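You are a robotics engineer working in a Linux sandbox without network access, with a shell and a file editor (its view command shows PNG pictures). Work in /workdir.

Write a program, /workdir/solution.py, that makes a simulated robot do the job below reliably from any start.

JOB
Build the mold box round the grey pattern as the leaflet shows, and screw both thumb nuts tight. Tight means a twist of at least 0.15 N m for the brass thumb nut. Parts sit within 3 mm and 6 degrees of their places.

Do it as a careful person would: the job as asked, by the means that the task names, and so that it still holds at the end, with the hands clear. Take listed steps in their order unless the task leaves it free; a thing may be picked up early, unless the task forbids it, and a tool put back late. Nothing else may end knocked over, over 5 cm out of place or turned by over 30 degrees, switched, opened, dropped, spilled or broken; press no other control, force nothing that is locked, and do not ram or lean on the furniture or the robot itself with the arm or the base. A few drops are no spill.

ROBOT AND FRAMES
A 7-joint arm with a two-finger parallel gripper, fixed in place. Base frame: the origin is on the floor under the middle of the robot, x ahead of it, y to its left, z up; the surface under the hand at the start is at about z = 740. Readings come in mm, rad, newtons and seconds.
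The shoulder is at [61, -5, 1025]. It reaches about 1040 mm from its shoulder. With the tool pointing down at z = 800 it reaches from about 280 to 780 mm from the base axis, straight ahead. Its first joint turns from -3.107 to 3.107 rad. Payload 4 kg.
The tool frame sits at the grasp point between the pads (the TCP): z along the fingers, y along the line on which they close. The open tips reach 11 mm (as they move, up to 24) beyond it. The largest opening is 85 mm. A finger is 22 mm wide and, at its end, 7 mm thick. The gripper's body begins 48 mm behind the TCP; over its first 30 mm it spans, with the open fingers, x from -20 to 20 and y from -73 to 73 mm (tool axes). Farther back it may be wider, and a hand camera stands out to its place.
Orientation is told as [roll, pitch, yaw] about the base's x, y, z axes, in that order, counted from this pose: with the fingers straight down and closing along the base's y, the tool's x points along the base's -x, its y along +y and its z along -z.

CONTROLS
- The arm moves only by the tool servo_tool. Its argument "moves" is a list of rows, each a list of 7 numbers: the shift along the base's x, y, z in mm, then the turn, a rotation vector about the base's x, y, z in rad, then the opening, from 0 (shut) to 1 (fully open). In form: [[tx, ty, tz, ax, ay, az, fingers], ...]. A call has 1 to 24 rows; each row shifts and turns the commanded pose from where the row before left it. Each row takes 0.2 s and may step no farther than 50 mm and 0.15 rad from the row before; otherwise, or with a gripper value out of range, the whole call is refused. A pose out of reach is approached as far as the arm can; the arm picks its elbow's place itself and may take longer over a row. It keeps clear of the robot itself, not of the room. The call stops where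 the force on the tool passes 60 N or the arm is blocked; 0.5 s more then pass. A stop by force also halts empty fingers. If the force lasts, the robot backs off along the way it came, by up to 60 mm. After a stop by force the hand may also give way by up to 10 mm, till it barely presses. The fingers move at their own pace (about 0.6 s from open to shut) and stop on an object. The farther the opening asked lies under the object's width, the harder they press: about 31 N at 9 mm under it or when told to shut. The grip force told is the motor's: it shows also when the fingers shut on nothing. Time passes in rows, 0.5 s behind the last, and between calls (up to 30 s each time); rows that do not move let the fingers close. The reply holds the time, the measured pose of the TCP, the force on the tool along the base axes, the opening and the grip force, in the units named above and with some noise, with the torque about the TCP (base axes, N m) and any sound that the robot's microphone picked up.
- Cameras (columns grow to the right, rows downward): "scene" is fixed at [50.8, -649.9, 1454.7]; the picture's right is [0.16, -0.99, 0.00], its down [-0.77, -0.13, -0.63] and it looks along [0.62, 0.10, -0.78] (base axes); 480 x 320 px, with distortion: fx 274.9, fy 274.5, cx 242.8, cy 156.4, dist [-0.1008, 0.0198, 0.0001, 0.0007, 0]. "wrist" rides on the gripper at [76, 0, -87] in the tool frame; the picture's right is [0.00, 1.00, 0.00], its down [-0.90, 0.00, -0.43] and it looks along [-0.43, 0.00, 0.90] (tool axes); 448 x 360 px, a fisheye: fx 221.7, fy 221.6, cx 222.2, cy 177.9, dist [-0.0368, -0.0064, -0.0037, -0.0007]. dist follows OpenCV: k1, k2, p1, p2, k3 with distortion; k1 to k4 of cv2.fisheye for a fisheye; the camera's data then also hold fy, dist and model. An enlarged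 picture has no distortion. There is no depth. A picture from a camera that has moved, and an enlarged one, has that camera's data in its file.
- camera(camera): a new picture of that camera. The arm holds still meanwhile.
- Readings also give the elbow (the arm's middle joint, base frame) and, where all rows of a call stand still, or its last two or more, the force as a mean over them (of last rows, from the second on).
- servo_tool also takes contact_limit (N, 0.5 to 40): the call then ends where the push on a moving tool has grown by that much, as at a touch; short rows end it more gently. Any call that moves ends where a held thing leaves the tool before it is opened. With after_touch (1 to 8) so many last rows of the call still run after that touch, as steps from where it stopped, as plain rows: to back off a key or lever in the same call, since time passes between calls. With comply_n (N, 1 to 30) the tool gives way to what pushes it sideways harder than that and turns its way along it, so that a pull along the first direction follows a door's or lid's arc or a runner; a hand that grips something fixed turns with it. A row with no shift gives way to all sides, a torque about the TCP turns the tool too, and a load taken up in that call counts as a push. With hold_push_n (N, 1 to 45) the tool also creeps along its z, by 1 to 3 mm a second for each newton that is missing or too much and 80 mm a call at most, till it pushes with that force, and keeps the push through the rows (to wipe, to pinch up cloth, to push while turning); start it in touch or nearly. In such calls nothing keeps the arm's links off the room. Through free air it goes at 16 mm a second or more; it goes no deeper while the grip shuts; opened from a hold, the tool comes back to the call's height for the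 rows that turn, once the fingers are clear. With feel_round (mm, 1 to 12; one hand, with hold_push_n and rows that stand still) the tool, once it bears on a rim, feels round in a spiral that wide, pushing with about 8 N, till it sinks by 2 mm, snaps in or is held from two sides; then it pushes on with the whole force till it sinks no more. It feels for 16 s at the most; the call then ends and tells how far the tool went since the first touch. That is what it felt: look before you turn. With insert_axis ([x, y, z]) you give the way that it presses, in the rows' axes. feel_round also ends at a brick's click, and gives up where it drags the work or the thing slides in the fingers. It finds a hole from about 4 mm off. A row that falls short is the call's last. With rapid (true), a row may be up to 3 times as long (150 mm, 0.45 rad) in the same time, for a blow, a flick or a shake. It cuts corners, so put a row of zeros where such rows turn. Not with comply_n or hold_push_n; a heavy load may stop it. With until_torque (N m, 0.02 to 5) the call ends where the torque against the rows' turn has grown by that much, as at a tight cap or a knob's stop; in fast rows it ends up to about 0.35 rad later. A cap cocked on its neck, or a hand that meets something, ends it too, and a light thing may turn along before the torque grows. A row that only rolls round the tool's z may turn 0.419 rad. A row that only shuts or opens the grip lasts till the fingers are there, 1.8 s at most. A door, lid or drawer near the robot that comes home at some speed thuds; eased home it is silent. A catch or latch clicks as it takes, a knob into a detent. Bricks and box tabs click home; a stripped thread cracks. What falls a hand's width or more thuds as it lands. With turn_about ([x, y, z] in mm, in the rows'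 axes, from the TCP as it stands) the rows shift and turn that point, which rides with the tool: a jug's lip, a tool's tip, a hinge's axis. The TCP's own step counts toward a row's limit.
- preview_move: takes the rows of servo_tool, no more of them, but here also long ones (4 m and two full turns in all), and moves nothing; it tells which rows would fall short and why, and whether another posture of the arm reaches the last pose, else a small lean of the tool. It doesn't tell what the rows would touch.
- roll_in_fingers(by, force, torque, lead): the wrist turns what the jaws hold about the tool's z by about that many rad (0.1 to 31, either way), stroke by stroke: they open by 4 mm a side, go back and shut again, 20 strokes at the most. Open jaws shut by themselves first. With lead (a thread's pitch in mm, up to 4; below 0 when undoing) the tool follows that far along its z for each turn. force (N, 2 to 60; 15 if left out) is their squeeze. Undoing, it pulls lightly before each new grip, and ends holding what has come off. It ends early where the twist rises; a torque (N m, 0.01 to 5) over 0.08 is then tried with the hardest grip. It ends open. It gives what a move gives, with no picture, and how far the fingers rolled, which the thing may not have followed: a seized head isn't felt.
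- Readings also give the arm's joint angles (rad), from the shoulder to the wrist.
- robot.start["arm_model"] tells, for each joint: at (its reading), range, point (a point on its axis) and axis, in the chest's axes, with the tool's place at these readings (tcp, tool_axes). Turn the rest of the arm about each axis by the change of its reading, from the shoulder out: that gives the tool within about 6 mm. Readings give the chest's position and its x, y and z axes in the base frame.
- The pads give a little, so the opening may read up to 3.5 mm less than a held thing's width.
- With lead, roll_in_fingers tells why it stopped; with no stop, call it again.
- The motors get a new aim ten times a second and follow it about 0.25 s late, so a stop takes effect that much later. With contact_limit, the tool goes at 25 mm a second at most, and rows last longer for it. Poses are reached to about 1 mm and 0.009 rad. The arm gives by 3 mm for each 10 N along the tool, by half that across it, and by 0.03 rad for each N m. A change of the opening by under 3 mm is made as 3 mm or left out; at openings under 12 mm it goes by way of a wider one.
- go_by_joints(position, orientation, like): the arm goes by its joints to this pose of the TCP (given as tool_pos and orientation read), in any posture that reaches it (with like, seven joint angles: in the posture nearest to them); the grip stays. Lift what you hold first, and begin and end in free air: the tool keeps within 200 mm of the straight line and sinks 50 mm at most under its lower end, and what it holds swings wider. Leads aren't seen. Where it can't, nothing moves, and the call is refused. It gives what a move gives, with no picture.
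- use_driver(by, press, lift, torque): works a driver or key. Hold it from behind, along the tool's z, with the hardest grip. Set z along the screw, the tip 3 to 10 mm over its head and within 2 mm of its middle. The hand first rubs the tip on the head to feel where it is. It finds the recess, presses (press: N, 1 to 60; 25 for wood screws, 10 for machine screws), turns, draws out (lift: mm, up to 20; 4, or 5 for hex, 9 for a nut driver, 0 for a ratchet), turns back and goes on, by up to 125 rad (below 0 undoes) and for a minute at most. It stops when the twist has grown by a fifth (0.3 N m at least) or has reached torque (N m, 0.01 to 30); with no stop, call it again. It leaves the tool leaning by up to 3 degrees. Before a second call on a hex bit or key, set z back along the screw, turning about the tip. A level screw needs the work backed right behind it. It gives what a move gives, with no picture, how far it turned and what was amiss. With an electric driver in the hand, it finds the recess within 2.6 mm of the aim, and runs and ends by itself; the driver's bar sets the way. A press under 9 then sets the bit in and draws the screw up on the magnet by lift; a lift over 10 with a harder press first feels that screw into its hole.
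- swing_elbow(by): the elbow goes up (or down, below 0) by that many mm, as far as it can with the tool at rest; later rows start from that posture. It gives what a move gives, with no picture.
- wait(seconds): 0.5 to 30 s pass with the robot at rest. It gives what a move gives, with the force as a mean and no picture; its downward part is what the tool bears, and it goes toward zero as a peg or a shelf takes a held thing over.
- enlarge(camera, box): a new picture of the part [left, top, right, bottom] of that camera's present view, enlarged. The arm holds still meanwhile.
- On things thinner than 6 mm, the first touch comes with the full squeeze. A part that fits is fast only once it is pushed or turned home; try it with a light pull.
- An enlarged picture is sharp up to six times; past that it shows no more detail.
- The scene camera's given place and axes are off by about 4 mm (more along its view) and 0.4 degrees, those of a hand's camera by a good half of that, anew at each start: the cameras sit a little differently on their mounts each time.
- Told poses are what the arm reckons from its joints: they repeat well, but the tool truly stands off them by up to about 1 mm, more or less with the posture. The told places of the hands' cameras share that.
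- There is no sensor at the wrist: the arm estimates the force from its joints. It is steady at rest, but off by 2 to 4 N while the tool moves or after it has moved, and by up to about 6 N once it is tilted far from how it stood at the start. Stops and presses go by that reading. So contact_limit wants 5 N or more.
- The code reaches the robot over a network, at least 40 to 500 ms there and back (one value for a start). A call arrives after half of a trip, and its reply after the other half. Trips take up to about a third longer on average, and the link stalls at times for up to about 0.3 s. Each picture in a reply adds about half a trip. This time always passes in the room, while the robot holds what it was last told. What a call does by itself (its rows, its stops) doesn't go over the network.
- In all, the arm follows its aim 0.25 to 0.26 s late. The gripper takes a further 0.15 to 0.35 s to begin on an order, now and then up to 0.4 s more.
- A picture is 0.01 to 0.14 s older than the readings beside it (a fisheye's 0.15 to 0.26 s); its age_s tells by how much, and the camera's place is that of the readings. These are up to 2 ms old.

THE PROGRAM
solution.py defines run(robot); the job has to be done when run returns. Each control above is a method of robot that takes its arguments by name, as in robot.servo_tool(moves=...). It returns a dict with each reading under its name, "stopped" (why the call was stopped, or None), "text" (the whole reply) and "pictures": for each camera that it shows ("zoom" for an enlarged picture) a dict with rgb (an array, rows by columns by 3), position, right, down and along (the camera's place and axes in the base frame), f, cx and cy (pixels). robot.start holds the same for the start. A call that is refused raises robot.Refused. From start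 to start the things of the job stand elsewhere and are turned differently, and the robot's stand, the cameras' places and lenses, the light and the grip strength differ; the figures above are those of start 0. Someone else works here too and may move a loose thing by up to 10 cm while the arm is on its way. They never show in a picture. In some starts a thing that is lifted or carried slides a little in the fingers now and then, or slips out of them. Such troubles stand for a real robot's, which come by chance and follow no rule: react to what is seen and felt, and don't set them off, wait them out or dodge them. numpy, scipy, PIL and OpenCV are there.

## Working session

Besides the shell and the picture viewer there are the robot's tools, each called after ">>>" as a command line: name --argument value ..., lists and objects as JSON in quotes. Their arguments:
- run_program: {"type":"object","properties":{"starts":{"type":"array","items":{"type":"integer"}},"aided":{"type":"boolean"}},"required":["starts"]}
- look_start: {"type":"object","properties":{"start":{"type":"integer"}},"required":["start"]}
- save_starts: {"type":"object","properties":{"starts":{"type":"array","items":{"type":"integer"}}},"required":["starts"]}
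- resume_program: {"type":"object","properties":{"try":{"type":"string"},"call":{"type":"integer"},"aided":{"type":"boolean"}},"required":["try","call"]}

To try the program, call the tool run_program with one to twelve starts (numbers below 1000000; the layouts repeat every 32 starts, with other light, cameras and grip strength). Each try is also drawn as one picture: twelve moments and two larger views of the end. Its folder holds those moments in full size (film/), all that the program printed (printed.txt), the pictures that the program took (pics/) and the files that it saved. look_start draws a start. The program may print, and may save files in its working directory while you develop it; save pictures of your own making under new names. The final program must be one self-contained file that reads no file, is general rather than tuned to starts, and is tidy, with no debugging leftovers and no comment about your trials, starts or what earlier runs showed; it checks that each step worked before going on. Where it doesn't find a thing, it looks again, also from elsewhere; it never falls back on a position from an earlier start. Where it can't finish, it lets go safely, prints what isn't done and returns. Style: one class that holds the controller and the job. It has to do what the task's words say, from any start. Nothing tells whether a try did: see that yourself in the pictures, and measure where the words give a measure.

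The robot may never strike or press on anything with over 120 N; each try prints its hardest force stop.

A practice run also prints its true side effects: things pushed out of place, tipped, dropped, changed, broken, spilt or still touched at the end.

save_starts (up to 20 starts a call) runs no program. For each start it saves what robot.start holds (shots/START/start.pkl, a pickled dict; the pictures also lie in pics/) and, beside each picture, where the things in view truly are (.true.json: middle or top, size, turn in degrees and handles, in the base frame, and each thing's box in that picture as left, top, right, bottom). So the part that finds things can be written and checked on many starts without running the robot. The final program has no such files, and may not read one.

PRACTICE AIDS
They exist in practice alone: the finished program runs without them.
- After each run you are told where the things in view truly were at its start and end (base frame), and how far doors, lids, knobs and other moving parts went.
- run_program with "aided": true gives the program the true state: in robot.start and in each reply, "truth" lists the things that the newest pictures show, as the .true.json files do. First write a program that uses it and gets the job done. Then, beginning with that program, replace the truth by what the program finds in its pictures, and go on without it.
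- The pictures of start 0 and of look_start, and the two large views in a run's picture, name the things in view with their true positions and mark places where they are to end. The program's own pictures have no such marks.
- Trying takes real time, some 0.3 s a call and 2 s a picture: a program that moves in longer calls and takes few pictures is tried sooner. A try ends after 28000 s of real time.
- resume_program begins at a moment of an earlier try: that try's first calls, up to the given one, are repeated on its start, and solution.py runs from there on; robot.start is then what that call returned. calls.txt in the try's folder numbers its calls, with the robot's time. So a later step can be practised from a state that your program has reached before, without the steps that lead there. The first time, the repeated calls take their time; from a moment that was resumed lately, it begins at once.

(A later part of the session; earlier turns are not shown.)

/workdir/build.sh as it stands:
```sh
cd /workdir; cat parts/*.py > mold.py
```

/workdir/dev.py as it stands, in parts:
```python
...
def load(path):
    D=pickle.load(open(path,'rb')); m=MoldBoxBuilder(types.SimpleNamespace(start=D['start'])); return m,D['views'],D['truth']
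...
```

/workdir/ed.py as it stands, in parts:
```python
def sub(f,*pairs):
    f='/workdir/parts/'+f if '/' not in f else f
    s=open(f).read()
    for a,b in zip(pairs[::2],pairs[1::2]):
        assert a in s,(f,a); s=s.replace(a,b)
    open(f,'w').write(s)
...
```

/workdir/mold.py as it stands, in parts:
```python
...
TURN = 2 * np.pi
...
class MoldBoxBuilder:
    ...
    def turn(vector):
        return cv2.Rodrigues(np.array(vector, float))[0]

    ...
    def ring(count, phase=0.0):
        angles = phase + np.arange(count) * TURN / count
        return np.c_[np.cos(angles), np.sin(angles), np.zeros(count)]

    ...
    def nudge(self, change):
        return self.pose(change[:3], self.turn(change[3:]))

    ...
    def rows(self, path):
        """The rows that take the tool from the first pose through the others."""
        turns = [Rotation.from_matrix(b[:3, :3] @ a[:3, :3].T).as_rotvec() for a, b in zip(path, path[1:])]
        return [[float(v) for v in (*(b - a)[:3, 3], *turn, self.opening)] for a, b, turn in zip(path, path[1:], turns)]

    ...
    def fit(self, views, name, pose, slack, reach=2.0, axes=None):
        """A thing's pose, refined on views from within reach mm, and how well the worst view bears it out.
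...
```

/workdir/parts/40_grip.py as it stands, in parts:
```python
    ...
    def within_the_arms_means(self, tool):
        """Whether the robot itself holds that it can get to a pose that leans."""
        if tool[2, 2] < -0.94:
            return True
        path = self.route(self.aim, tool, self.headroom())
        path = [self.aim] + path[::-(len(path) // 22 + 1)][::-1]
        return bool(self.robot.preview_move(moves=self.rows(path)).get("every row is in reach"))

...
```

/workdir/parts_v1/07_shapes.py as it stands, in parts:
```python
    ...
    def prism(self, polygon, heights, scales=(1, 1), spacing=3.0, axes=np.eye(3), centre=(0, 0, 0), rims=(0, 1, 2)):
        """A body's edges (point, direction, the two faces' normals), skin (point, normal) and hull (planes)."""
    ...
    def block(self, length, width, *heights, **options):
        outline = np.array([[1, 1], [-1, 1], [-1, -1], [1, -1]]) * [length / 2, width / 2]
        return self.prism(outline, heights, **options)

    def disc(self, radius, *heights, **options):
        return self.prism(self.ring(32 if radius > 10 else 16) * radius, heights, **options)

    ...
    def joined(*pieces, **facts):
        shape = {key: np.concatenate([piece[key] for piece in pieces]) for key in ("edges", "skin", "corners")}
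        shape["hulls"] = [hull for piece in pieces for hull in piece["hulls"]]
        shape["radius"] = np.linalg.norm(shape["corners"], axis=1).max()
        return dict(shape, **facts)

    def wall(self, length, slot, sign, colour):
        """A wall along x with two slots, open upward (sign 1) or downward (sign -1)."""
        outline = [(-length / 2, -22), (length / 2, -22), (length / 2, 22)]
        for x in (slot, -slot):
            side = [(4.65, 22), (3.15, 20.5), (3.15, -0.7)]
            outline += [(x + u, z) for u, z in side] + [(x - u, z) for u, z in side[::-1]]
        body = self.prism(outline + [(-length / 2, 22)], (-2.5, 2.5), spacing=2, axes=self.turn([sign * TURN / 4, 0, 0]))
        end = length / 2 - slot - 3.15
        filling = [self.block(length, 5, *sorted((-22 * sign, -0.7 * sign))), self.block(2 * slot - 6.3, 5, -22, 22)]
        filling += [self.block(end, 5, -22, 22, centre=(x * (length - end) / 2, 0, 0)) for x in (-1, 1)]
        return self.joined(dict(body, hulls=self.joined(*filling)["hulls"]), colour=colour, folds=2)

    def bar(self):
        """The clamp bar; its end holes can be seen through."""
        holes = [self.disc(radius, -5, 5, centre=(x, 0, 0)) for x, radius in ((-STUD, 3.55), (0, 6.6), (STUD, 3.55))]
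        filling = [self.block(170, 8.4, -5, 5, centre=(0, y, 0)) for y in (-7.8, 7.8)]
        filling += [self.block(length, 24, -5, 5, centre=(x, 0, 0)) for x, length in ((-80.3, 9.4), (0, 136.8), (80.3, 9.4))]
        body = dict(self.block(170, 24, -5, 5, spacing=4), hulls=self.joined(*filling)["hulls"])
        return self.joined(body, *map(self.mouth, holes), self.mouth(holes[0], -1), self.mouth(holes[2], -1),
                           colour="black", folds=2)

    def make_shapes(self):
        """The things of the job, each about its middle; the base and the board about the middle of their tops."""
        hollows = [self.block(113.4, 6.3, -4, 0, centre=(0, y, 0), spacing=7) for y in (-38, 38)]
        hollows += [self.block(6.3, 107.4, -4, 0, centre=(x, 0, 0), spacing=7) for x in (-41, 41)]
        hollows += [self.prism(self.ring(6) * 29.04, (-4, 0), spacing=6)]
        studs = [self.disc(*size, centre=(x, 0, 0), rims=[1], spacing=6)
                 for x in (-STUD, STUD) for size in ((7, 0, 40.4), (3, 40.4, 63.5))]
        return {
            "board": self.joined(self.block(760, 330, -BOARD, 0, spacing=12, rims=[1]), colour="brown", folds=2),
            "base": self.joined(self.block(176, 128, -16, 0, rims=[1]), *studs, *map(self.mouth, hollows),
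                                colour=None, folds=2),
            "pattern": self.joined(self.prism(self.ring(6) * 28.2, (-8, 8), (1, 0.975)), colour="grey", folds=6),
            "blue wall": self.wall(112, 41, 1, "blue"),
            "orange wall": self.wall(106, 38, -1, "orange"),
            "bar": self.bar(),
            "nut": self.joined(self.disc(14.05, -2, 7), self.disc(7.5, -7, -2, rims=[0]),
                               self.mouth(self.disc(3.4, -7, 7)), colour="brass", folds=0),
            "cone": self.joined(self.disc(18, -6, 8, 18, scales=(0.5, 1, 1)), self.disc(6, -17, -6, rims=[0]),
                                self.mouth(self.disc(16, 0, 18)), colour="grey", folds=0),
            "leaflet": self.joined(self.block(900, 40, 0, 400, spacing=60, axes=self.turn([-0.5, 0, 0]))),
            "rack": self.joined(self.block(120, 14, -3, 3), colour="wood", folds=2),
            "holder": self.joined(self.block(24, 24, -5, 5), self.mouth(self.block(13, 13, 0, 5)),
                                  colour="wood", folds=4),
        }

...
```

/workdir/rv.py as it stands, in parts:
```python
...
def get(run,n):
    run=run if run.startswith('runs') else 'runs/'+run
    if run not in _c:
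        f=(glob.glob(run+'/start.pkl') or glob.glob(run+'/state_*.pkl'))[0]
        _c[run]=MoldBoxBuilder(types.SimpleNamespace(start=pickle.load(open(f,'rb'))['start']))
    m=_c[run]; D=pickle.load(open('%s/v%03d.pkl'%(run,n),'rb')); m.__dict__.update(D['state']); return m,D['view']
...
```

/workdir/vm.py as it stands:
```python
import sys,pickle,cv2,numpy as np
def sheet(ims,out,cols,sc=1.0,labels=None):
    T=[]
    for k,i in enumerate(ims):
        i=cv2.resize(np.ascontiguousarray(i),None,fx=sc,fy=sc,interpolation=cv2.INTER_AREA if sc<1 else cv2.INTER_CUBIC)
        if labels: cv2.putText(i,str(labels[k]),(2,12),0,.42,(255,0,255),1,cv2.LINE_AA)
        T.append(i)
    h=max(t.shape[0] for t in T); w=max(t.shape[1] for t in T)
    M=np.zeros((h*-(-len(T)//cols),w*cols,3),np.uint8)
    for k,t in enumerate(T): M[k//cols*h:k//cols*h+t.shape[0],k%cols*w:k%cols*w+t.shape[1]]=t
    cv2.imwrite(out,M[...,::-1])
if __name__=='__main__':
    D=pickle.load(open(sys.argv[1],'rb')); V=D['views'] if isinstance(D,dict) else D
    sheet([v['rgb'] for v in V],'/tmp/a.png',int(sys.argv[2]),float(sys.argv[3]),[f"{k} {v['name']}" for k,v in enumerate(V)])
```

```bash
cd /workdir && cat > t17.py <<'E'
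from rv import *
import os
for run in sorted(glob.glob('runs/013*')):
    print(run); last=None
    for f in sorted(glob.glob(run+'/v*.pkl')):
        D=pickle.load(open(f,'rb')); v=D['view']
        if not v['held'] or not v['truth']: last=None; continue
        n,g=v['held']; P=v['tool']@g
        c=[t for t in v['truth'] if all(w in t['name'] for w in n.split())]
        if not c: continue
        t=min(c,key=lambda t:np.linalg.norm(t['centre']-P[:3,3]))
        loc=(np.array(t['centre'])-v['tool'][:3,3])@v['tool'][:3,:3]
        if last is None: print('\n  ',n,f[-7:-4],'g',g[:3,3].round(1),end=': ')
        print(loc.round(1),'t%d/%.0f'%(t['tilt'],np.degrees(np.arccos(-v['tool'][2,2]))),end=' ')
        last=n
    print()
E
OMP_NUM_THREADS=1 python t17.py | cut -c1-220
```

```text
runs/013_start2

   pattern 014 g [-0.3  0.  23.7]: [ 0.2 -0.9 24. ] t1/0 [ 0.2 -0.8 23. ] t1/0 [ 0.9 -0.3 23.4] t0/1 [ 0.9 -0.3 23.4] t0/1 
   blue wall 024 g [-0.8  0.  28.8]: [-1.   0.7 27.1] t0/0 [-1.   0.7 27.1] t0/0 [-0.6  0.7 27.9] t1/0 [-0.6  0.7 27.9] t1/0 
   blue wall 032 g [-1.4  0.  26.9]: [-1.8  0.9 25.5] t0/0 [-0.8  0.9 25.5] t0/0 [-1.1  0.7 25.2] t0/0 [-1.1  0.7 25.2] t0/0 
   blue wall 040 g [ 0.4  0.  28.4]: [ 0.4  1.  26.8] t1/0 [ 0.3  1.  26.8] t0/0 [ 1.1  0.7 26.8] t0/0 [ 1.   0.7 26.8] t0/0 
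   blue wall 048 g [-0.2  0.  27.8]: [-0.4  0.7 25.5] t1/0 [-0.4  0.7 25.5] t0/0 [-0.3  0.7 25.3] t0/0 [-0.3  0.7 25.3] t0/0 
   blue wall 056 g [-0.5  0.  27.8]: [-0.2  0.5 26. ] t1/1 [-0.2  0.5 26. ] t1/1 [ 0.   0.4 25.8] t0/0 [ 0.   0.4 25.8] t0/0 
   blue wall 066 g [-0.4  0.  28.2]: [-0.6  0.6 26.7] t1/0 [-0.6  0.6 26.7] t1/0 [ 0.   0.8 27.1] t0/0 [ 0.   0.8 27.1] t0/0 
   orange wall 076 g [-0.2  0.  31.7]: [ 0.1  0.2 31.7] t0/0 [ 0.   0.2 31.7] t0/0 [ 0.5 -0.1 32.2] t0/0 [ 0.5 -0.1 32.2] t0/0 
   orange wall 086 g [ 0.2 -0.  32.8]: [ 0.4  0.3 32. ] t0/0 [ 0.4  0.3 32. ] t0/0 [ 1.2  0.  31.8] t0/1 [ 1.2  0.  31.8] t0/1 
   bar 096 g [ 0.2  0.  20.2]: [ 0.4 -0.2 20.1] t1/0 [ 0.4  0.8 20.1] t1/0 [ 0.2  0.8 19.3] t1/0 [ 0.2  0.8 19.3] t1/0 
   nut 106 g [-0.7 -0.  19.7]: [ 0.1 -0.5 20. ] t1/0 [ 0.1 -0.5 20. ] t1/0 [-0.3 -0.2 19.6] t1/0 [-0.3 -0.2 19.6] t1/0 
   nut 116 g [ 2.1  0.  22.2]: [ 1.4 -0.2 22.4] t0/36 [ 1.4 -0.2 22.4] t0/36 [ 1.7  0.9 23.5] t0/36 [ 1.7  0.9 23.5] t0/36 
runs/013_start4

   pattern 027 g [-0.8  0.  19.3]: [-0.1 -0.1 19.6] t1/0 [-0.1 -0.1 19.6] t1/0 [ 0.1 -0.6 18.9] t1/0 [ 0.1 -0.6 18.9] t1/0 
   pattern 035 g [-0.7  0.  18.5]: [-1.8 -0.4 19.9] t1/0 [-1.8 -0.4 19.9] t1/0 [-1.7 -0.6 19.8] t2/1 [-1.7 -0.6 19.8] t2/1 
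   blue wall 045 g [ 0.6  0.  27.9]: [ 0.8 -0.3 26.7] t0/0 [ 0.7 -0.3 26.7] t0/0 [ 0.9 -0.3 26.6] t0/1 [ 0.9 -0.3 26.6] t0/1 
   blue wall 055 g [ 0.8 -0.4 27.9]: [ 1.7 -0.  27.9] t2/2 [ 1.7 -0.  27.9] t2/2 [ 1.9 -0.4 27.6] t1/1 [ 1.9 -0.4 26.6] t1/1 
   orange wall 065 g [ 0.  0. 32.]: [ 0.5  0.  32.6] t0/0 [ 0.5  0.  32.6] t0/0 [ 0.3 -1.  32.6] t0/0 [ 0.3 -1.  32.6] t0/0 
   orange wall 075 g [-1.2  0.  31.3]: [-1.2 -0.9 35.6] t0/0 [-1.2 -0.9 35.6] t0/0 [-0.7 -0.3 35.7] t3/3 [-0.7 -0.3 35.7] t3/3 
runs/013_start5

   pattern 024 g [ 1.3  0.  19. ]: [ 1.7  0.9 18.7] t1/1 [ 1.7  0.9 19.7] t1/1 [ 1.6  0.9 18.9] t0/1 [ 1.6  0.9 18.9] t0/1 
   blue wall 034 g [ 1.7 -0.  26.9]: [ 1.8  0.1 26.4] t1/0 [ 1.8  0.2 26.4] t1/0 [ 2.2 -0.4 26.6] t1/1 [ 2.2 -0.4 25.6] t1/1 
   blue wall 042 g [ 0.1  0.  27.6]: [ 0.6  0.4 27. ] t1/0 [ 0.6  0.4 27. ] t1/0 [ 0.5 -0.2 27.2] t0/0 [ 0.5 -0.2 27.2] t0/0 
   blue wall 050 g [ 0.9  0.  28.5]: [ 1.7  0.4 28. ] t1/1 [ 1.7  0.4 28. ] t1/1 [ 1.8 -0.1 28.3] t0/0 [ 1.8 -0.1 28.3] t0/0 
   blue wall 060 g [-0.6  0.  27.5]: [-0.3 -0.2 28. ] t0/0 [-0.3 -0.2 28. ] t0/0 [-0.1  0.3 27. ] t0/0 [-0.1  0.3 27. ] t0/0 
   orange wall 070 g [-0.2  0.  31.3]: [-0.3  0.8 31.7] t0/0 [-0.3  0.8 31.7] t0/0 [-0.2  0.2 32.2] t0/0 [-0.2  0.2 32.2] t0/0 
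   orange wall 080 g [-1.7  0.  31. ]: [-2.1  0.8 30.7] t0/0 [-2.1  0.7 30.7] t0/0 [-1.5  0.4 31. ] t0/0 [-1.5  0.4 31. ] t0/0 
   bar 090 g [ 1.1  0.  21.2]: [ 1.6 -0.1 20.7] t1/3 [ 1.6 -0.1 20.7] t1/3 [ 1.1  0.2 21.3] t0/3 [ 1.1  0.2 21.3] t0/3 
   nut 100 g [-0.6 -0.  19.4]: [-0.4  0.3 20.1] t0/0 [-0.4  0.3 20.1] t0/0 [-0.7  0.6 20. ] t0/1 [-0.7  0.6 20. ] t0/1 
   nut 110 g [-0.6  0.  19. ]: [-0.6  0.7 19.5] t1/0 [-1.3  0.  19.5] t1/0 [ 0.1  0.7 19.9] t0/0 [ 0.1  0.7 19.9] t0/0 
runs/013_start8

   pattern 014 g [ 0.7 -0.  18.9]: [ 1.6 -0.2 18.9] t1/0 [ 1.6 -0.2 18.9] t1/0 [ 0.9 -0.8 18.3] t0/1 [ 1.9 -0.6 18.3] t0/1 
   pattern 022 g [-0.6  0.  18.6]: [-0.7 -0.4 20.1] t0/0 [-0.8 -0.4 20.1] t0/0 [-0.1  0.3 20.4] t1/2 [-0.1  0.3 20.4] t1/2 
   blue wall 032 g [-0.2  0.  27.3]: [-0.6 -0.7 26.9] t0/0 [-0.6 -0.7 26.9] t0/0 [-0.2  0.  26.5] t0/0 [-0.2  0.  26.5] t0/0 
   blue wall 042 g [ 1.5 -0.  27.3]: [ 1.2 -0.1 26.4] t0/0 [ 1.2 -0.1 26.4] t0/0 [ 1.  -0.2 26.2] t0/0 [ 1.  -0.2 26.2] t0/0 
   orange wall 052 g [ 0.3 -0.  32.8]: [ 1.1  0.3 31.7] t0/0 [ 1.1  0.3 31.7] t0/0 [ 0.8 -0.5 31.6] t0/0 [ 0.8 -0.5 32.6] t0/0 
   orange wall 062 g [ 0.2  0.  31.4]: [ 0.7 -0.  32.1] t1/2 [ 0.7 -0.  32.1] t1/2 [ 0.6 -0.2 32.4] t1/2 [ 0.6 -0.2 32.4] t1/2 
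   bar 072 g [ 0.6 -0.  20.6]: [ 0.5 -0.6 20. ] t0/0 [ 0.5 -0.6 20. ] t0/0 [ 0.5 -0.4 19.8] t0/0 [ 0.5 -0.4 19.8] t0/0 
   nut 082 g [ 0.8 -0.  20.5]: [ 0.5 -0.7 20.7] t1/0 [ 1.2  0.  19.7] t1/0 [ 1.   0.1 20.7] t0/1 [ 1.   0.1 20.7] t0/1 
   nut 092 g [ 2.8  0.  17.1]: [ 2.2 -0.3 17. ] t90/0 
   nut 099 g [ 2.   0.  16.6]: [ 2.2 -0.7 17.5] t90/1 
   nut 103 g [ 1.5  0.  17.2]: [ 2.   0.1 17.7] t90/0 
   nut 131 g [ 2.8  0.  17.4]: [ 2.7  0.1 18. ] t90/0 
   nut 135 g [ 2.5 -0.  16.6]: [ 2.6 -0.2 18.3] t90/1 
runs/013_start9

   pattern 023 g [-2.3  0.  19.1]: [-0.9 -0.1 19.7] t1/0 [-0.9 -0.1 19.7] t1/0 [-0.7 -0.5 18.9] t0/1 [-0.7 -0.5 18.9] t0/1 
   pattern 031 g [-1.5  0.  19.2]: [-1.1 -0.7 20.4] t1/0 [-1.1 -0.7 20.4] t1/0 [-2.2 -0.6 20.3] t2/2 [-2.2 -0.6 20.3] t2/2 
   blue wall 041 g [-0.   0.  27.6]: [-0.3 -0.1 32.9] t0/1 [-0.3 -0.1 32.9] t0/1 [-0.2 -0.6 32.1] t0/1 [-0.2 -0.6 32.1] t0/1 
   blue wall 049 g [-0.5  0.  27.5]: [-0.2 -0.1 27.3] t0/1 [-0.2 -0.1 27.3] t1/1 [-0.5  0.2 26.4] t1/1 [-1.2 -0.5 26.4] t1/1 
   blue wall 059 g [-0.  -0.  28.4]: [-0.4 -0.  28.2] t0/0 [-0.4 -0.  28.2] t0/0 [-0.5 -0.1 27.8] t1/1 [-0.5 -0.1 27.8] t1/0 
   orange wall 069 g [-0.1  0.  32.1]: [-0.   0.  32.7] t1/0 [-0.   0.  32.7] t1/0 [ 0.5  0.1 32.3] t0/0 [ 0.5  0.1 32.3] t0/0 
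   orange wall 079 g [-1.8  0.  31.1]: [-1.5 -0.7 31.7] t0/0 [-1.5 -0.7 31.7] t0/0 [-1.5 -0.7 31.7] t0/0 [-1.5 -0.7 31.7] t0/0 
   bar 089 g [-0.6  0.  22.4]: [-1.   0.3 22.8] t1/1 [-1.   0.3 22.8] t1/1 [-0.7 -0.1 22.5] t1/0 [-0.7 -0.1 22.5] t1/0 
   nut 099 g [-1.9  0.  21.4]: [-1.8 -0.7 22.4] t0/1 [-1.8 -0.7 22.4] t0/1 [-2.  -0.5 23. ] t1/1 [-2.  -0.5 23. ] t1/1 
   nut 109 g [-2.2  0.  19.7]: [-2.5 -0.8 20.9] t0/1 [-2.5 -0.8 19.9] t0/1 [-2.5  0.1 19.8] t1/1 [-2.5  0.1 19.8] t1/1 
```

```bash
cd /workdir && cat > /tmp/e1.py <<'E'
from ed import *
sub('07_shapes.py',
'''    def wall(self, length, slot, sign, colour):''','''    def wall(self, length, thickness, slot, sign, colour):''',
'''        outline = [(-length / 2, -22), (length / 2, -22), (length / 2, 22)]
        for x in (slot, -slot):
            side = [(4.65, 22), (3.15, 20.5), (3.15, -0.7)]
            outline += [(x + u, z) for u, z in side] + [(x - u, z) for u, z in side[::-1]]
        body = self.prism(outline + [(-length / 2, 22)], (-2.5, 2.5), spacing=2, axes=self.turn([sign * TURN / 4, 0, 0]))
        end = length / 2 - slot - 3.15
        filling = [self.block(length, 5, *sorted((-22 * sign, -0.7 * sign))), self.block(2 * slot - 6.3, 5, -22, 22)]
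        filling += [self.block(end, 5, -22, 22, centre=(x * (length - end) / 2, 0, 0)) for x in (-1, 1)]
''','''        half, end = 21.85, length / 2 - slot - 3.15
        outline = [(-length / 2, half), (-length / 2, -half), (length / 2, -half), (length / 2, half)]
        for x in (slot, -slot):
            side = [(4.65, half), (3.15, half - 1.5), (3.15, -0.7)]
            outline += [(x + u, z) for u, z in side] + [(x - u, z) for u, z in side[::-1]]
        body = self.prism(outline, (-thickness / 2, thickness / 2), spacing=2, axes=self.turn([sign * TURN / 4, 0, 0]))
        filling = [self.block(length, thickness, *sorted((-half * sign, -0.7 * sign))),
                   self.block(2 * slot - 6.3, thickness, -half, half)]
        filling += [self.block(end, thickness, -half, half, centre=(x * (length - end) / 2, 0, 0)) for x in (-1, 1)]
''',
'self.prism(self.ring(6) * 28.2, (-8, 8), (1, 0.975))','self.prism(self.ring(6) * 27.9, (-8, 8.3), (1, 0.99))',
'self.wall(112, 41, 1, "blue")','self.wall(112, 4.55, 41.1, 1, "blue")',
'self.wall(106, 38, -1, "orange")','self.wall(105.7, 4.75, 38, -1, "orange")',
'self.disc(14.05, -2, 7)','self.disc(14.1, -2, 7)',
'''        filling = [self.block(170, 8.4, -5, 5, centre=(0, y, 0)) for y in (-7.8, 7.8)]
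        filling += [self.block(length, 24, -5, 5, centre=(x, 0, 0)) for x, length in ((-80.3, 9.4), (0, 136.8), (80.3, 9.4))]
        body = dict(self.block(170, 24, -5, 5, spacing=4), hulls=self.joined(*filling)["hulls"])
''','''        filling = [self.block(170, 8.3, -5, 5, centre=(0, y, 0)) for y in (-7.7, 7.7)]
        filling += [self.block(length, 23.7, -5, 5, centre=(x, 0, 0))
                    for x, length in ((-80.3, 9.4), (0, 136.8), (80.3, 9.4))]
        body = dict(self.block(170, 23.7, -5, 5, spacing=4), hulls=self.joined(*filling)["hulls"])
''')
sub('40_grip.py','''        return bool(self.robot.preview_move(moves=self.rows(path)).get("every row is in reach"))''',
'''        return "every row is in reach" in self.robot.preview_move(moves=self.rows(path))["text"]''')
E
cp -r parts parts_v2; python /tmp/e1.py 2>&1 || PYTHONPATH=. python /tmp/e1.py; sh build.sh
cat > t18.py <<'E'
from rv import *
import os
def truth(m,v,n,P):
    c=[t for t in v['truth'] if all(w in t['name'] for w in n.split())]
    return min(c,key=lambda t:np.linalg.norm(t['centre']-P[:3,3]))
for run in sorted(glob.glob('runs/013*')):
    print(run); last=None;k=0
    for f in sorted(glob.glob(run+'/v*.pkl')):
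        m,v=get(run,int(f[-7:-4]))
        if not v['held'] or not v['truth']: last=None;k=0; continue
        k+=1
        n,g=v['held']
        if k==1: g0=g
        if k%2==0 or 'wall' not in n: continue
        tool=v['tool']; t=truth(m,v,n,tool@g0)
        loc=(np.array(t['centre'])-tool[:3,3])@tool[:3,:3]
        out=[]
        for sl in ([0.4,0.3,1.5,0.005,0.005,0.005],[2,.5,1.5,.03,.03,.01]):
            fits=[]
            for d in (-1.5,0,2.5,5,7.5):
                P,me=m.fit([v],n,tool@m.nudge([0,0,d,0,0,0])@g0,sl,1.5,tool[:3,:3]); fits.append((me-.004*abs(d),P))
            me,P=max(fits,key=lambda a:a[0]); G=np.linalg.inv(tool)@P
            out.append('%s p%4.0f m%.2f'%((G[:3,3]-loc).round(1),1e3*(G[0,2]-g0[0,2]),me))
        print(f[-7:-4],n[:4],'pick',(g0[:3,3]-loc).round(1),*out)
E
OMP_NUM_THREADS=1 python t18.py
```

```text
runs/013_start2
024 blue pick [ 0.2 -0.7  1.7] [ 0.1 -0.6  0.7] p  -1 m0.72 [-0.2 -0.6  0.8] p  -5 m0.75
026 blue pick [-0.3 -0.7  0.9] [-0.4 -0.7 -1. ] p  -1 m0.74 [-0.6 -0.6  0. ] p  -7 m0.78
032 blue pick [ 0.4 -0.9  1.4] [ 0.4 -0.9  0.2] p  -1 m0.72 [ 0.5 -0.8 -0.1] p -10 m0.72
034 blue pick [-0.3 -0.7  1.7] [-0.5 -0.7  0.5] p  -2 m0.78 [-0.6 -0.7  0.7] p  -5 m0.78
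040 blue pick [ 0.  -1.   1.6] [-0.1 -1.   0.7] p  -1 m0.66 [-0.2 -0.9  0.6] p  -8 m0.67
042 blue pick [-0.7 -0.7  1.6] [-0.8 -0.7  0.7] p  -1 m0.79 [-0.9 -0.7  0.6] p  -7 m0.80
048 blue pick [ 0.1 -0.7  2.3] [-0.1 -0.7  1. ] p  -1 m0.65 [-0.3 -0.6  1.2] p  -5 m0.68
050 blue pick [ 0.  -0.7  2.5] [-0.3 -0.8  1.2] p  -2 m0.78 [-0.4 -0.8  1.4] p  -4 m0.79
056 blue pick [-0.3 -0.5  1.8] [-0.3 -0.4  0.6] p  -1 m0.69 [-0.  -0.4  0.2] p -12 m0.70
058 blue pick [-0.5 -0.4  2. ] [-0.6 -0.4  0.9] p  -1 m0.70 [-0.7 -0.3  0.9] p  -5 m0.76
066 blue pick [ 0.2 -0.6  1.5] [ 0.2 -0.6  0.3] p   0 m0.68 [ 0.3 -0.6 -0. ] p  -7 m0.68
068 blue pick [-0.4 -0.8  1.1] [-0.4 -0.7 -0.1] p  -0 m0.73 [-0.6 -0.7  0.1] p  -0 m0.76
076 oran pick [-0.2 -0.2 -0. ] [-0.2 -0.1 -0.3] p  -0 m0.47 [-0.2 -0.1 -0. ] p  -6 m0.47
078 oran pick [-0.7  0.1 -0.5] [-0.7  0.2 -0.7] p  -1 m0.51 [-0.6  0.1 -0.6] p  -7 m0.52
086 oran pick [-0.3 -0.3  0.8] [-0.4 -0.4  0.3] p  -0 m0.55 [-0.4 -0.4  0.3] p  -0 m0.56
088 oran pick [-1. -0.  1.] [-1.   0.   0.2] p  -1 m0.59 [-0.7  0.1 -0.1] p  -6 m0.58
runs/013_start4
045 blue pick [-0.2  0.3  1.2] [-0.3  0.3  0.2] p  -1 m0.77 [-0.3  0.3  0. ] p  -7 m0.79
047 blue pick [-0.4  0.3  1.3] [-0.5  0.2  0.2] p  -1 m0.73 [ 0.   0.  -0.5] p -13 m0.76
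055 blue pick [-0.9 -0.4 -0. ] [-0.9 -0.3 -0.7] p  -1 m0.67 [-0.3 -0.1 -1.5] p -13 m0.75
057 blue pick [-1.1  0.   0.2] [-1.1 -0.1 -0.3] p  -1 m0.66 [ 0.1 -0.1 -1.9] p -16 m0.66
065 oran pick [-0.4 -0.  -0.6] [-0.2  0.1 -0.5] p  -1 m0.62 [-0.1  0.2 -0.4] p  -4 m0.63
067 oran pick [-0.3  1.  -0.6] [-0.   1.  -0.5] p  -1 m0.69 [ 0.   1.1 -0.3] p  -2 m0.69
075 oran pick [ 0.   0.9 -4.3] [ 0.1  1.  -0.1] p  -1 m0.66 [ 0.3  1.  -0.4] p  -7 m0.66
077 oran pick [-0.5  0.3 -4.4] [-0.3  0.4 -0.2] p  -1 m0.67 [ 0.5  0.3 -4.7] p   1 m0.66
runs/013_start5
034 blue pick [-0.1 -0.1  0.5] [-0.1 -0.  -0.3] p   0 m0.74 [-0.  -0.1 -0.4] p  -2 m0.74
036 blue pick [-0.5  0.4  0.3] [-0.6  0.6 -0.5] p  -0 m0.78 [-0.6  0.7 -0.5] p  -0 m0.79
042 blue pick [-0.6 -0.4  0.6] [-0.6 -0.3 -0.6] p  -1 m0.66 [-0.6 -0.3  2.5] p -36 m0.68
044 blue pick [-0.5  0.2  0.4] [-0.8  0.3 -0.6] p  -2 m0.81 [-0.5  0.3 -0.8] p -12 m0.80
050 blue pick [-0.7 -0.4  0.5] [-0.6 -0.3 -1.1] p  -1 m0.75 [-0.5 -0.3 -0.6] p -14 m0.76
052 blue pick [-0.9  0.1  0.2] [-1.1  0.2 -0.2] p  -1 m0.82 [-1.2  0.2 -0.2] p  -6 m0.84
060 blue pick [-0.3  0.2 -0.5] [-0.3  0.4 -1. ] p  -2 m0.76 [ 0.4  0.3 -1.8] p -17 m0.76
062 blue pick [-0.5 -0.3  0.5] [-0.4 -0.1  0.1] p  -1 m0.76 [-0.1 -0.3 -0.4] p -12 m0.80
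070 oran pick [ 0.1 -0.8 -0.4] [ 0.1 -0.7 -0.8] p  -1 m0.55 [ 0.8 -0.8 -1.3] p -16 m0.55
072 oran pick [-0.  -0.2 -0.9] [ 0.1 -0.1 -1. ] p  -1 m0.61 [ 1.2 -0.2 -2.5] p -24 m0.62
080 oran pick [ 0.4 -0.8  0.3] [ 0.5 -0.7  0.2] p  -1 m0.61 [ 1.3 -0.8 -0.8] p -15 m0.60
082 oran pick [-0.2 -0.4  0. ] [-0.  -0.3 -0.1] p  -1 m0.60 [ 1.5 -0.4 -2.2] p -27 m0.64
runs/013_start8
032 blue pick [0.4 0.7 0.4] [ 0.3  0.6 -0.9] p  -2 m0.76 [ 0.5  0.6 -1.2] p -10 m0.75
034 blue pick [-0.  -0.   0.8] [-0.  -0.1 -0.5] p  -1 m0.71 [-0.1  0.2 -0.6] p  -5 m0.74
042 blue pick [0.3 0.1 1. ] [ 0.2 -0.  -0.1] p  -1 m0.78 [ 0.3 -0.  -0.1] p  -9 m0.80
044 blue pick [0.5 0.2 1.2] [0.3 0.1 0.3] p  -1 m0.78 [0.3 0.1 0.2] p  -7 m0.79
052 oran pick [-0.8 -0.3  1.1] [-0.9 -0.4  0.4] p  -1 m0.42 [-0.8 -0.4  0.2] p  -4 m0.42
054 oran pick [-0.5  0.5  1.2] [-0.4  0.5  0.4] p  -0 m0.44 [-0.4  0.5  0.1] p  -7 m0.45
062 oran pick [-0.6  0.  -0.7] [-0.6  0.  -0.3] p  -1 m0.46 [-0.7  0.2  0.1] p  -2 m0.46
064 oran pick [-0.5  0.2 -1. ] [-0.4  0.2 -0.8] p  -1 m0.49 [-0.5  0.2 -0.4] p  -4 m0.49
runs/013_start9
041 blue pick [ 0.3  0.1 -5.3] [ 0.5  0.4 -2.9] p   1 m0.78 [ 1.   0.2 -8.1] p  13 m0.83
043 blue pick [ 0.2  0.6 -4.4] [ 0.3  0.9 -2.1] p   2 m0.76 [ 0.3  0.7 -2.1] p   5 m0.81
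049 blue pick [-0.3  0.1  0.2] [-0.4  0.1 -0.8] p  -2 m0.72 [-0.   0.  -1.3] p -13 m0.74
051 blue pick [-0.1 -0.2  1.1] [-0.2 -0.1  0.3] p  -1 m0.80 [-0.2 -0.2  0.2] p  -4 m0.81
059 blue pick [0.4 0.  0.2] [ 0.3  0.1 -0.6] p  -1 m0.72 [ 0.8  0.1 -1.4] p -16 m0.76
061 blue pick [0.5 0.1 0.7] [ 0.3  0.1 -0.2] p  -2 m0.76 [ 0.4  0.1 -0.3] p  -6 m0.77
069 oran pick [-0.  -0.  -0.6] [-0.   0.1 -0.7] p  -1 m0.54 [ 0.7  0.1 -1.6] p -18 m0.54
071 oran pick [-0.6 -0.1 -0.2] [-0.4  0.1 -0.4] p  -1 m0.61 [ 0.2  0.  -1.3] p -17 m0.62
079 oran pick [-0.2  0.7 -0.6] [-0.   0.9 -0.8] p   0 m0.61 [ 0.9  0.9 -2. ] p -15 m0.66
081 oran pick [-0.3  0.7 -0.6] [-0.1  0.9 -0.9] p  -0 m0.63 [ 0.8  0.9 -1.9] p -14 m0.62
```

```bash
cd /workdir && grep -h -B2 -A3 "since the first touch" runs/01[23]*/log.txt | grep -vE "align|^--" | cut -c1-200 | head -70; head -c 600 runs/013_start8/calls.txt; grep -n feel runs/013_start8/calls.txt | cut -c1-300
```

```text
  63   159   <servo_tool {'contact_limit': 8}> stopped in row 5: the force on the tool changed by as much as was asked; the commanded pos [438.0, -452.9, 792.7] [-0.6, 0.4, -0.3]
  64   161   <servo_tool {'hold_push_n': 10, 'feel_round': 3, 'insert_axis': [0, 0, -1]}> ['force: [-2.3, 3.3, 11.1]', 'mean force: [-2.27, 1.63, 8.59]', 'ft_torque: [-0.05, -0.35, -0.14]', 'the tool 
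  65   177   <servo_tool {'contact_limit': 8}> stopped in row 4: the force on the tool changed by as much as was asked; the commanded pos [430.0, -450.3, 789.7] [1.5, 1.9, 2.0]
  65   178 lower True [-8.01  2.66  1.24]
  71   189 base 21 [ 437.6 -452.1] 65.92 0.30
  48   110   <servo_tool {'contact_limit': 8}> stopped in row 6: the force on the tool changed by as much as was asked; the commanded pos [466.3, -437.7, 791.3] [-0.4, -1.4, 1.4]
  49   112   <servo_tool {'hold_push_n': 10, 'feel_round': 3, 'insert_axis': [0, 0, -1]}> ['force: [-1.0, -1.6, 0.5]', 'mean force: [-1.28, -1.01, 7.24]', 'ft_torque: [0.3, 0.46, 0.05]', 'the tool wen
  50   120   <servo_tool {'contact_limit': 8}> stopped in row 3: the force on the tool changed by as much as was asked; the commanded pos [463.8, -436.9, 788.7] [1.0, -2.4, -0.5]
  50   121 lower True [-2.77  0.71  0.71]
  56   131 base 18 [ 462.55 -436.58] 44.89 0.63
 334   624   <servo_tool {'contact_limit': 8}> stopped in row 4: the force on the tool changed by as much as was asked; the commanded pos [515.5, -386.8, 858.3] [-0.3, 1.3, 3.1]
 335   625   <servo_tool {'hold_push_n': 10, 'feel_round': 3, 'insert_axis': [0, 0, -1]}> ['force: [-3.0, 0.9, 8.6]', 'mean force: [-0.95, -1.07, 7.27]', 'ft_torque: [0.03, 0.37, -0.25]', 'the tool we
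 336   643   <servo_tool {'contact_limit': 8}> stopped in row 5: the force on the tool changed by as much as was asked; the commanded pos [517.3, -386.8, 858.7] [-1.6, -1.5, 0.7]
 337   644   <servo_tool {'hold_push_n': 10, 'feel_round': 3, 'insert_axis': [0, 0, -1]}> ['force: [0.1, 0.0, 7.2]', 'mean force: [-0.7, -1.09, 7.25]', 'ft_torque: [0.34, -0.14, -0.18]', 'the tool wen
 338   662   <servo_tool {'contact_limit': 8}> stopped in row 4: the force on the tool changed by as much as was asked; the commanded pos [516.7, -388.8, 858.8] [1.7, -1.5, 0.3]
 338   663 lower False [ 2.07 -2.12 10.11]
 342   666 grip 110 [-3.6 -0.  18.7] t3.2 y-90.0 ax [55.  3.] 0.61
 354   681   <servo_tool {'contact_limit': 8}> stopped in row 5: the force on the tool changed by as much as was asked; the commanded pos [516.1, -387.6, 858.7] [0.1, -0.8, 0.3]
 355   683   <servo_tool {'hold_push_n': 10, 'feel_round': 3, 'insert_axis': [0, 0, -1]}> ['force: [-3.3, 0.5, 8.3]', 'mean force: [-0.76, -1.36, 7.01]', 'ft_torque: [0.06, 0.36, 0.01]', 'the tool wen
 356   700   <servo_tool {'contact_limit': 8}> stopped in row 5: the force on the tool changed by as much as was asked; the commanded pos [517.6, -387.5, 859.1] [-2.2, -0.1, 0.6]
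 357   702   <servo_tool {'hold_push_n': 10, 'feel_round': 3, 'insert_axis': [0, 0, -1]}> ['force: [-0.3, 1.5, 6.7]', 'mean force: [-1.16, -0.99, 7.01]', 'ft_torque: [-0.03, 0.03, -0.18]', 'the tool w
 358   719   <servo_tool {'contact_limit': 8}> stopped in row 4: the force on the tool changed by as much as was asked; the commanded pos [515.7, -387.7, 858.7] [1.4, -0.1, 2.5]
 358   721 lower False [ 0.15 -0.1  11.02]
 362   724 grip 114 [-2.5  0.  17.3] t3.9 y-90.0 ax [68.  4.] 0.64
 374   739   <servo_tool {'contact_limit': 8}> stopped in row 4: the force on the tool changed by as much as was asked; the commanded pos [514.7, -387.5, 858.7] [-0.7, -0.9, 2.4]
 375   740   <servo_tool {'hold_push_n': 10, 'feel_round': 3, 'insert_axis': [0, 0, -1]}> ['force: [3.1, 0.3, 6.1]', 'mean force: [-0.96, -0.64, 7.31]', 'ft_torque: [0.02, 0.24, 0.03]', 'the tool went
 376   758   <servo_tool {'contact_limit': 8}> stopped in row 5: the force on the tool changed by as much as was asked; the commanded pos [516.9, -389.1, 858.6] [0.3, -1.1, -0.2]
 377   760   <servo_tool {'hold_push_n': 10, 'feel_round': 3, 'insert_axis': [0, 0, -1]}> ['force: [1.4, -2.6, 6.8]', 'mean force: [-0.68, -0.65, 7.11]', 'ft_torque: [0.27, 0.04, -0.11]', 'the tool we
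 378   777   <servo_tool {'contact_limit': 8}> stopped in row 5: the force on the tool changed by as much as was asked; the commanded pos [515.2, -388.7, 858.8] [0.2, -0.3, -0.2]
 378   779 lower False [ 0.69 -2.34 13.55]
 382   781 grip 118 [-1.1  0.  15.8] t2.1 y-90.0 ax [35.  8.] 0.73
 394   796   <servo_tool {'contact_limit': 8}> stopped in row 4: the force on the tool changed by as much as was asked; the commanded pos [515.3, -386.7, 858.5] [-2.2, -0.6, 3.1]
 395   798   <servo_tool {'hold_push_n': 10, 'feel_round': 3, 'insert_axis': [0, 0, -1]}> ['force: [-0.6, -2.3, 8.3]', 'mean force: [-1.24, -1.06, 6.85]', 'ft_torque: [0.26, 0.0, 0.01]', 'the tool wen
 396   815   <servo_tool {'contact_limit': 8}> stopped in row 4: the force on the tool changed by as much as was asked; the commanded pos [513.2, -386.0, 858.8] [-1.4, -0.8, 1.4]
 397   817   <servo_tool {'hold_push_n': 10, 'feel_round': 3, 'insert_axis': [0, 0, -1]}> ['force: [2.1, -3.0, 6.7]', 'mean force: [-0.02, -0.22, 6.93]', 'ft_torque: [0.32, -0.02, -0.01]', 'the tool w
 398   834   <servo_tool {'contact_limit': 8}> stopped in row 4: the force on the tool changed by as much as was asked; the commanded pos [508.7, -385.0, 858.8] [1.8, -1.2, -0.4]
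 398   836 lower False [-5.51  0.91 14.19]
 399   836 !!! recover the nut does not go in
 420   877 base 126 [ 462.94 -436.76] 44.70 0.78
 430   890   <servo_tool {'hold_push_n': 10, 'feel_round': 3, 'insert_axis': [0, 0, -1]}> ['force: [-0.6, 1.5, 5.2]', 'mean force: [-0.68, -1.07, 7.4]', 'ft_torque: [0.01, -0.08, -0.05]', 'the tool we
 431   907   <servo_tool {'contact_limit': 8}> stopped in row 4: the force on the tool changed by as much as was asked; the commanded pos [514.9, -388.4, 858.4] [1.1, 0.0, 1.7]
 432   908   <servo_tool {'hold_push_n': 10, 'feel_round': 3, 'insert_axis': [0, 0, -1]}> ['force: [2.2, -1.9, 6.3]', 'mean force: [-0.18, -0.85, 6.85]', 'ft_torque: [0.2, 0.13, 0.06]', 'the tool went
 433   925   <servo_tool {'contact_limit': 8}> stopped in row 5: the force on the tool changed by as much as was asked; the commanded pos [515.9, -388.3, 858.3] [-0.4, -2.4, 0.5]
 433   927 lower False [ 1.57 -1.85  9.75]
 437   930 grip 129 [-3.7  0.  18.5] t3.6 y-105.1 ax [64. -2.] 0.54
 447   942   <servo_tool {'contact_limit': 8}> stopped in row 4: the force on the tool changed by as much as was asked; the commanded pos [516.3, -387.8, 858.5] [-0.7, -2.6, -0.4]
 448   944   <servo_tool {'hold_push_n': 10, 'feel_round': 3, 'insert_axis': [0, 0, -1]}> ['force: [0.6, 0.7, 8.9]', 'mean force: [-1.42, -0.79, 7.03]', 'ft_torque: [0.11, -0.11, 0.04]', 'the tool wen
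 449   956   <servo_tool {'contact_limit': 8}> stopped in row 5: the force on the tool changed by as much as was asked; the commanded pos [505.6, -389.1, 858.6] [-0.3, -0.4, -0.2]
 450   958   <servo_tool {'hold_push_n': 10, 'feel_round': 3, 'insert_axis': [0, 0, -1]}> ['force: [-2.7, -3.1, 6.2]', 'mean force: [-0.58, -1.68, 7.06]', 'ft_torque: [0.31, -0.38, 0.01]', 'the tool w
 451   975   <servo_tool {'contact_limit': 8}> stopped in row 5: the force on the tool changed by as much as was asked; the commanded pos [506.9, -383.9, 859.1] [-0.2, 0.0, 0.9]
 451   977 lower False [-8.92  3.76 11.74]
 455   980 grip 133 [-3.8  0.  17.4] t6.0 y-105.1 ax [104.  -7.] 0.52
 467   995   <servo_tool {'contact_limit': 8}> stopped in row 4: the force on the tool changed by as much as was asked; the commanded pos [514.9, -386.8, 858.4] [-2.1, 0.0, 1.3]
 468   997   <servo_tool {'hold_push_n': 10, 'feel_round': 3, 'insert_axis': [0, 0, -1]}> ['force: [-0.8, -0.6, -1.1]', 'mean force: [-2.26, -0.75, 6.42]', 'ft_torque: [0.28, -0.02, 0.01]', 'the tool 
 469  1008   <servo_tool {'contact_limit': 8}> stopped in row 4: the force on the tool changed by as much as was asked; the commanded pos [514.0, -386.0, 857.1] [-0.5, -1.1, -1.5]
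 470  1010   <servo_tool {'hold_push_n': 10, 'feel_round': 3, 'insert_axis': [0, 0, -1]}> ['force: [0.3, -3.1, -1.2]', 'mean force: [-2.36, -0.07, 6.16]', 'ft_torque: [0.34, 0.08, -0.01]', 'the tool w
 471  1017   <servo_tool {'contact_limit': 8}> stopped in row 4: the force on the tool changed by as much as was asked; the commanded pos [511.9, -383.3, 857.3] [-0.2, -2.7, -0.8]
 471  1018 lower False [-3.3   4.03 10.93]
 473  1020   <servo_tool {}> stopped in row 5: the held thing left the tool; the commanded pose is now the measured one [515.1, -387.1, 900.6] [-0.9, -0.8, -0.5]
 268  426 goal [637.59  60.52 814.4 ]
 269  426   stop touch [637.1, 60.8, 817.3] [0.2, 0.5, 0.6]
 270  432   <servo_tool> ['the tool went since the first touch: [-3.6, 1.3, -0.7]'] [634.1, 61.9, 814.4]
 271  449   stop touch [634.3, 61.5, 814.5] [-3.0, -2.0, 2.0]
 271  451 lower True [-3.29  0.98  0.1 ]
 273  454 === build orange wall 23:06:29
 333  554 goal [634.21  19.69 830.11]
 334  554   stop touch [634.5, 19.7, 831.8] [0.5, -0.1, 0.7]
 335  558   <servo_tool> ['the tool went since the first touch: [-1.6, 0.2, -2.2]', 'stopped in row 2: it sank and bears again, or is held from two sides; the commanded pose is now the measured one'] 
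 336  574 lower True [-1.01 -0.19 -0.71]
 338  577 === build bar 23:08:25
1 4.9 s servo_tool
2 5.1 s enlarge
3 9.4 s servo_tool
4 9.7 s enlarge
5 13.6 s servo_tool
6 13.8 s enlarge
7 17.7 s servo_tool
8 17.9 s enlarge
9 19.9 s servo_tool
10 22.5 s servo_tool
11 23.8 s servo_tool
12 26.8 s servo_tool
13 27.1 s enlarge
14 29.5 s servo_tool
15 29.8 s enlarge
16 32.2 s servo_tool
17 32.5 s enlarge
18 34.8 s servo_tool
19 35.0 s enlarge
20 37.5 s servo_tool
21 37.7 s enlarge
22 40.2 s servo_tool
23 40.4 s enlarge
24 73.5 s servo_tool
25 73.8 s enlarge
26 77.8 s servo_tool
27 78.0 s enlarge
28 80.6 s servo_tool
29 80.9 s enlarge
30 82.1 s servo_tool
31 85.0 s servo_tool
3
```

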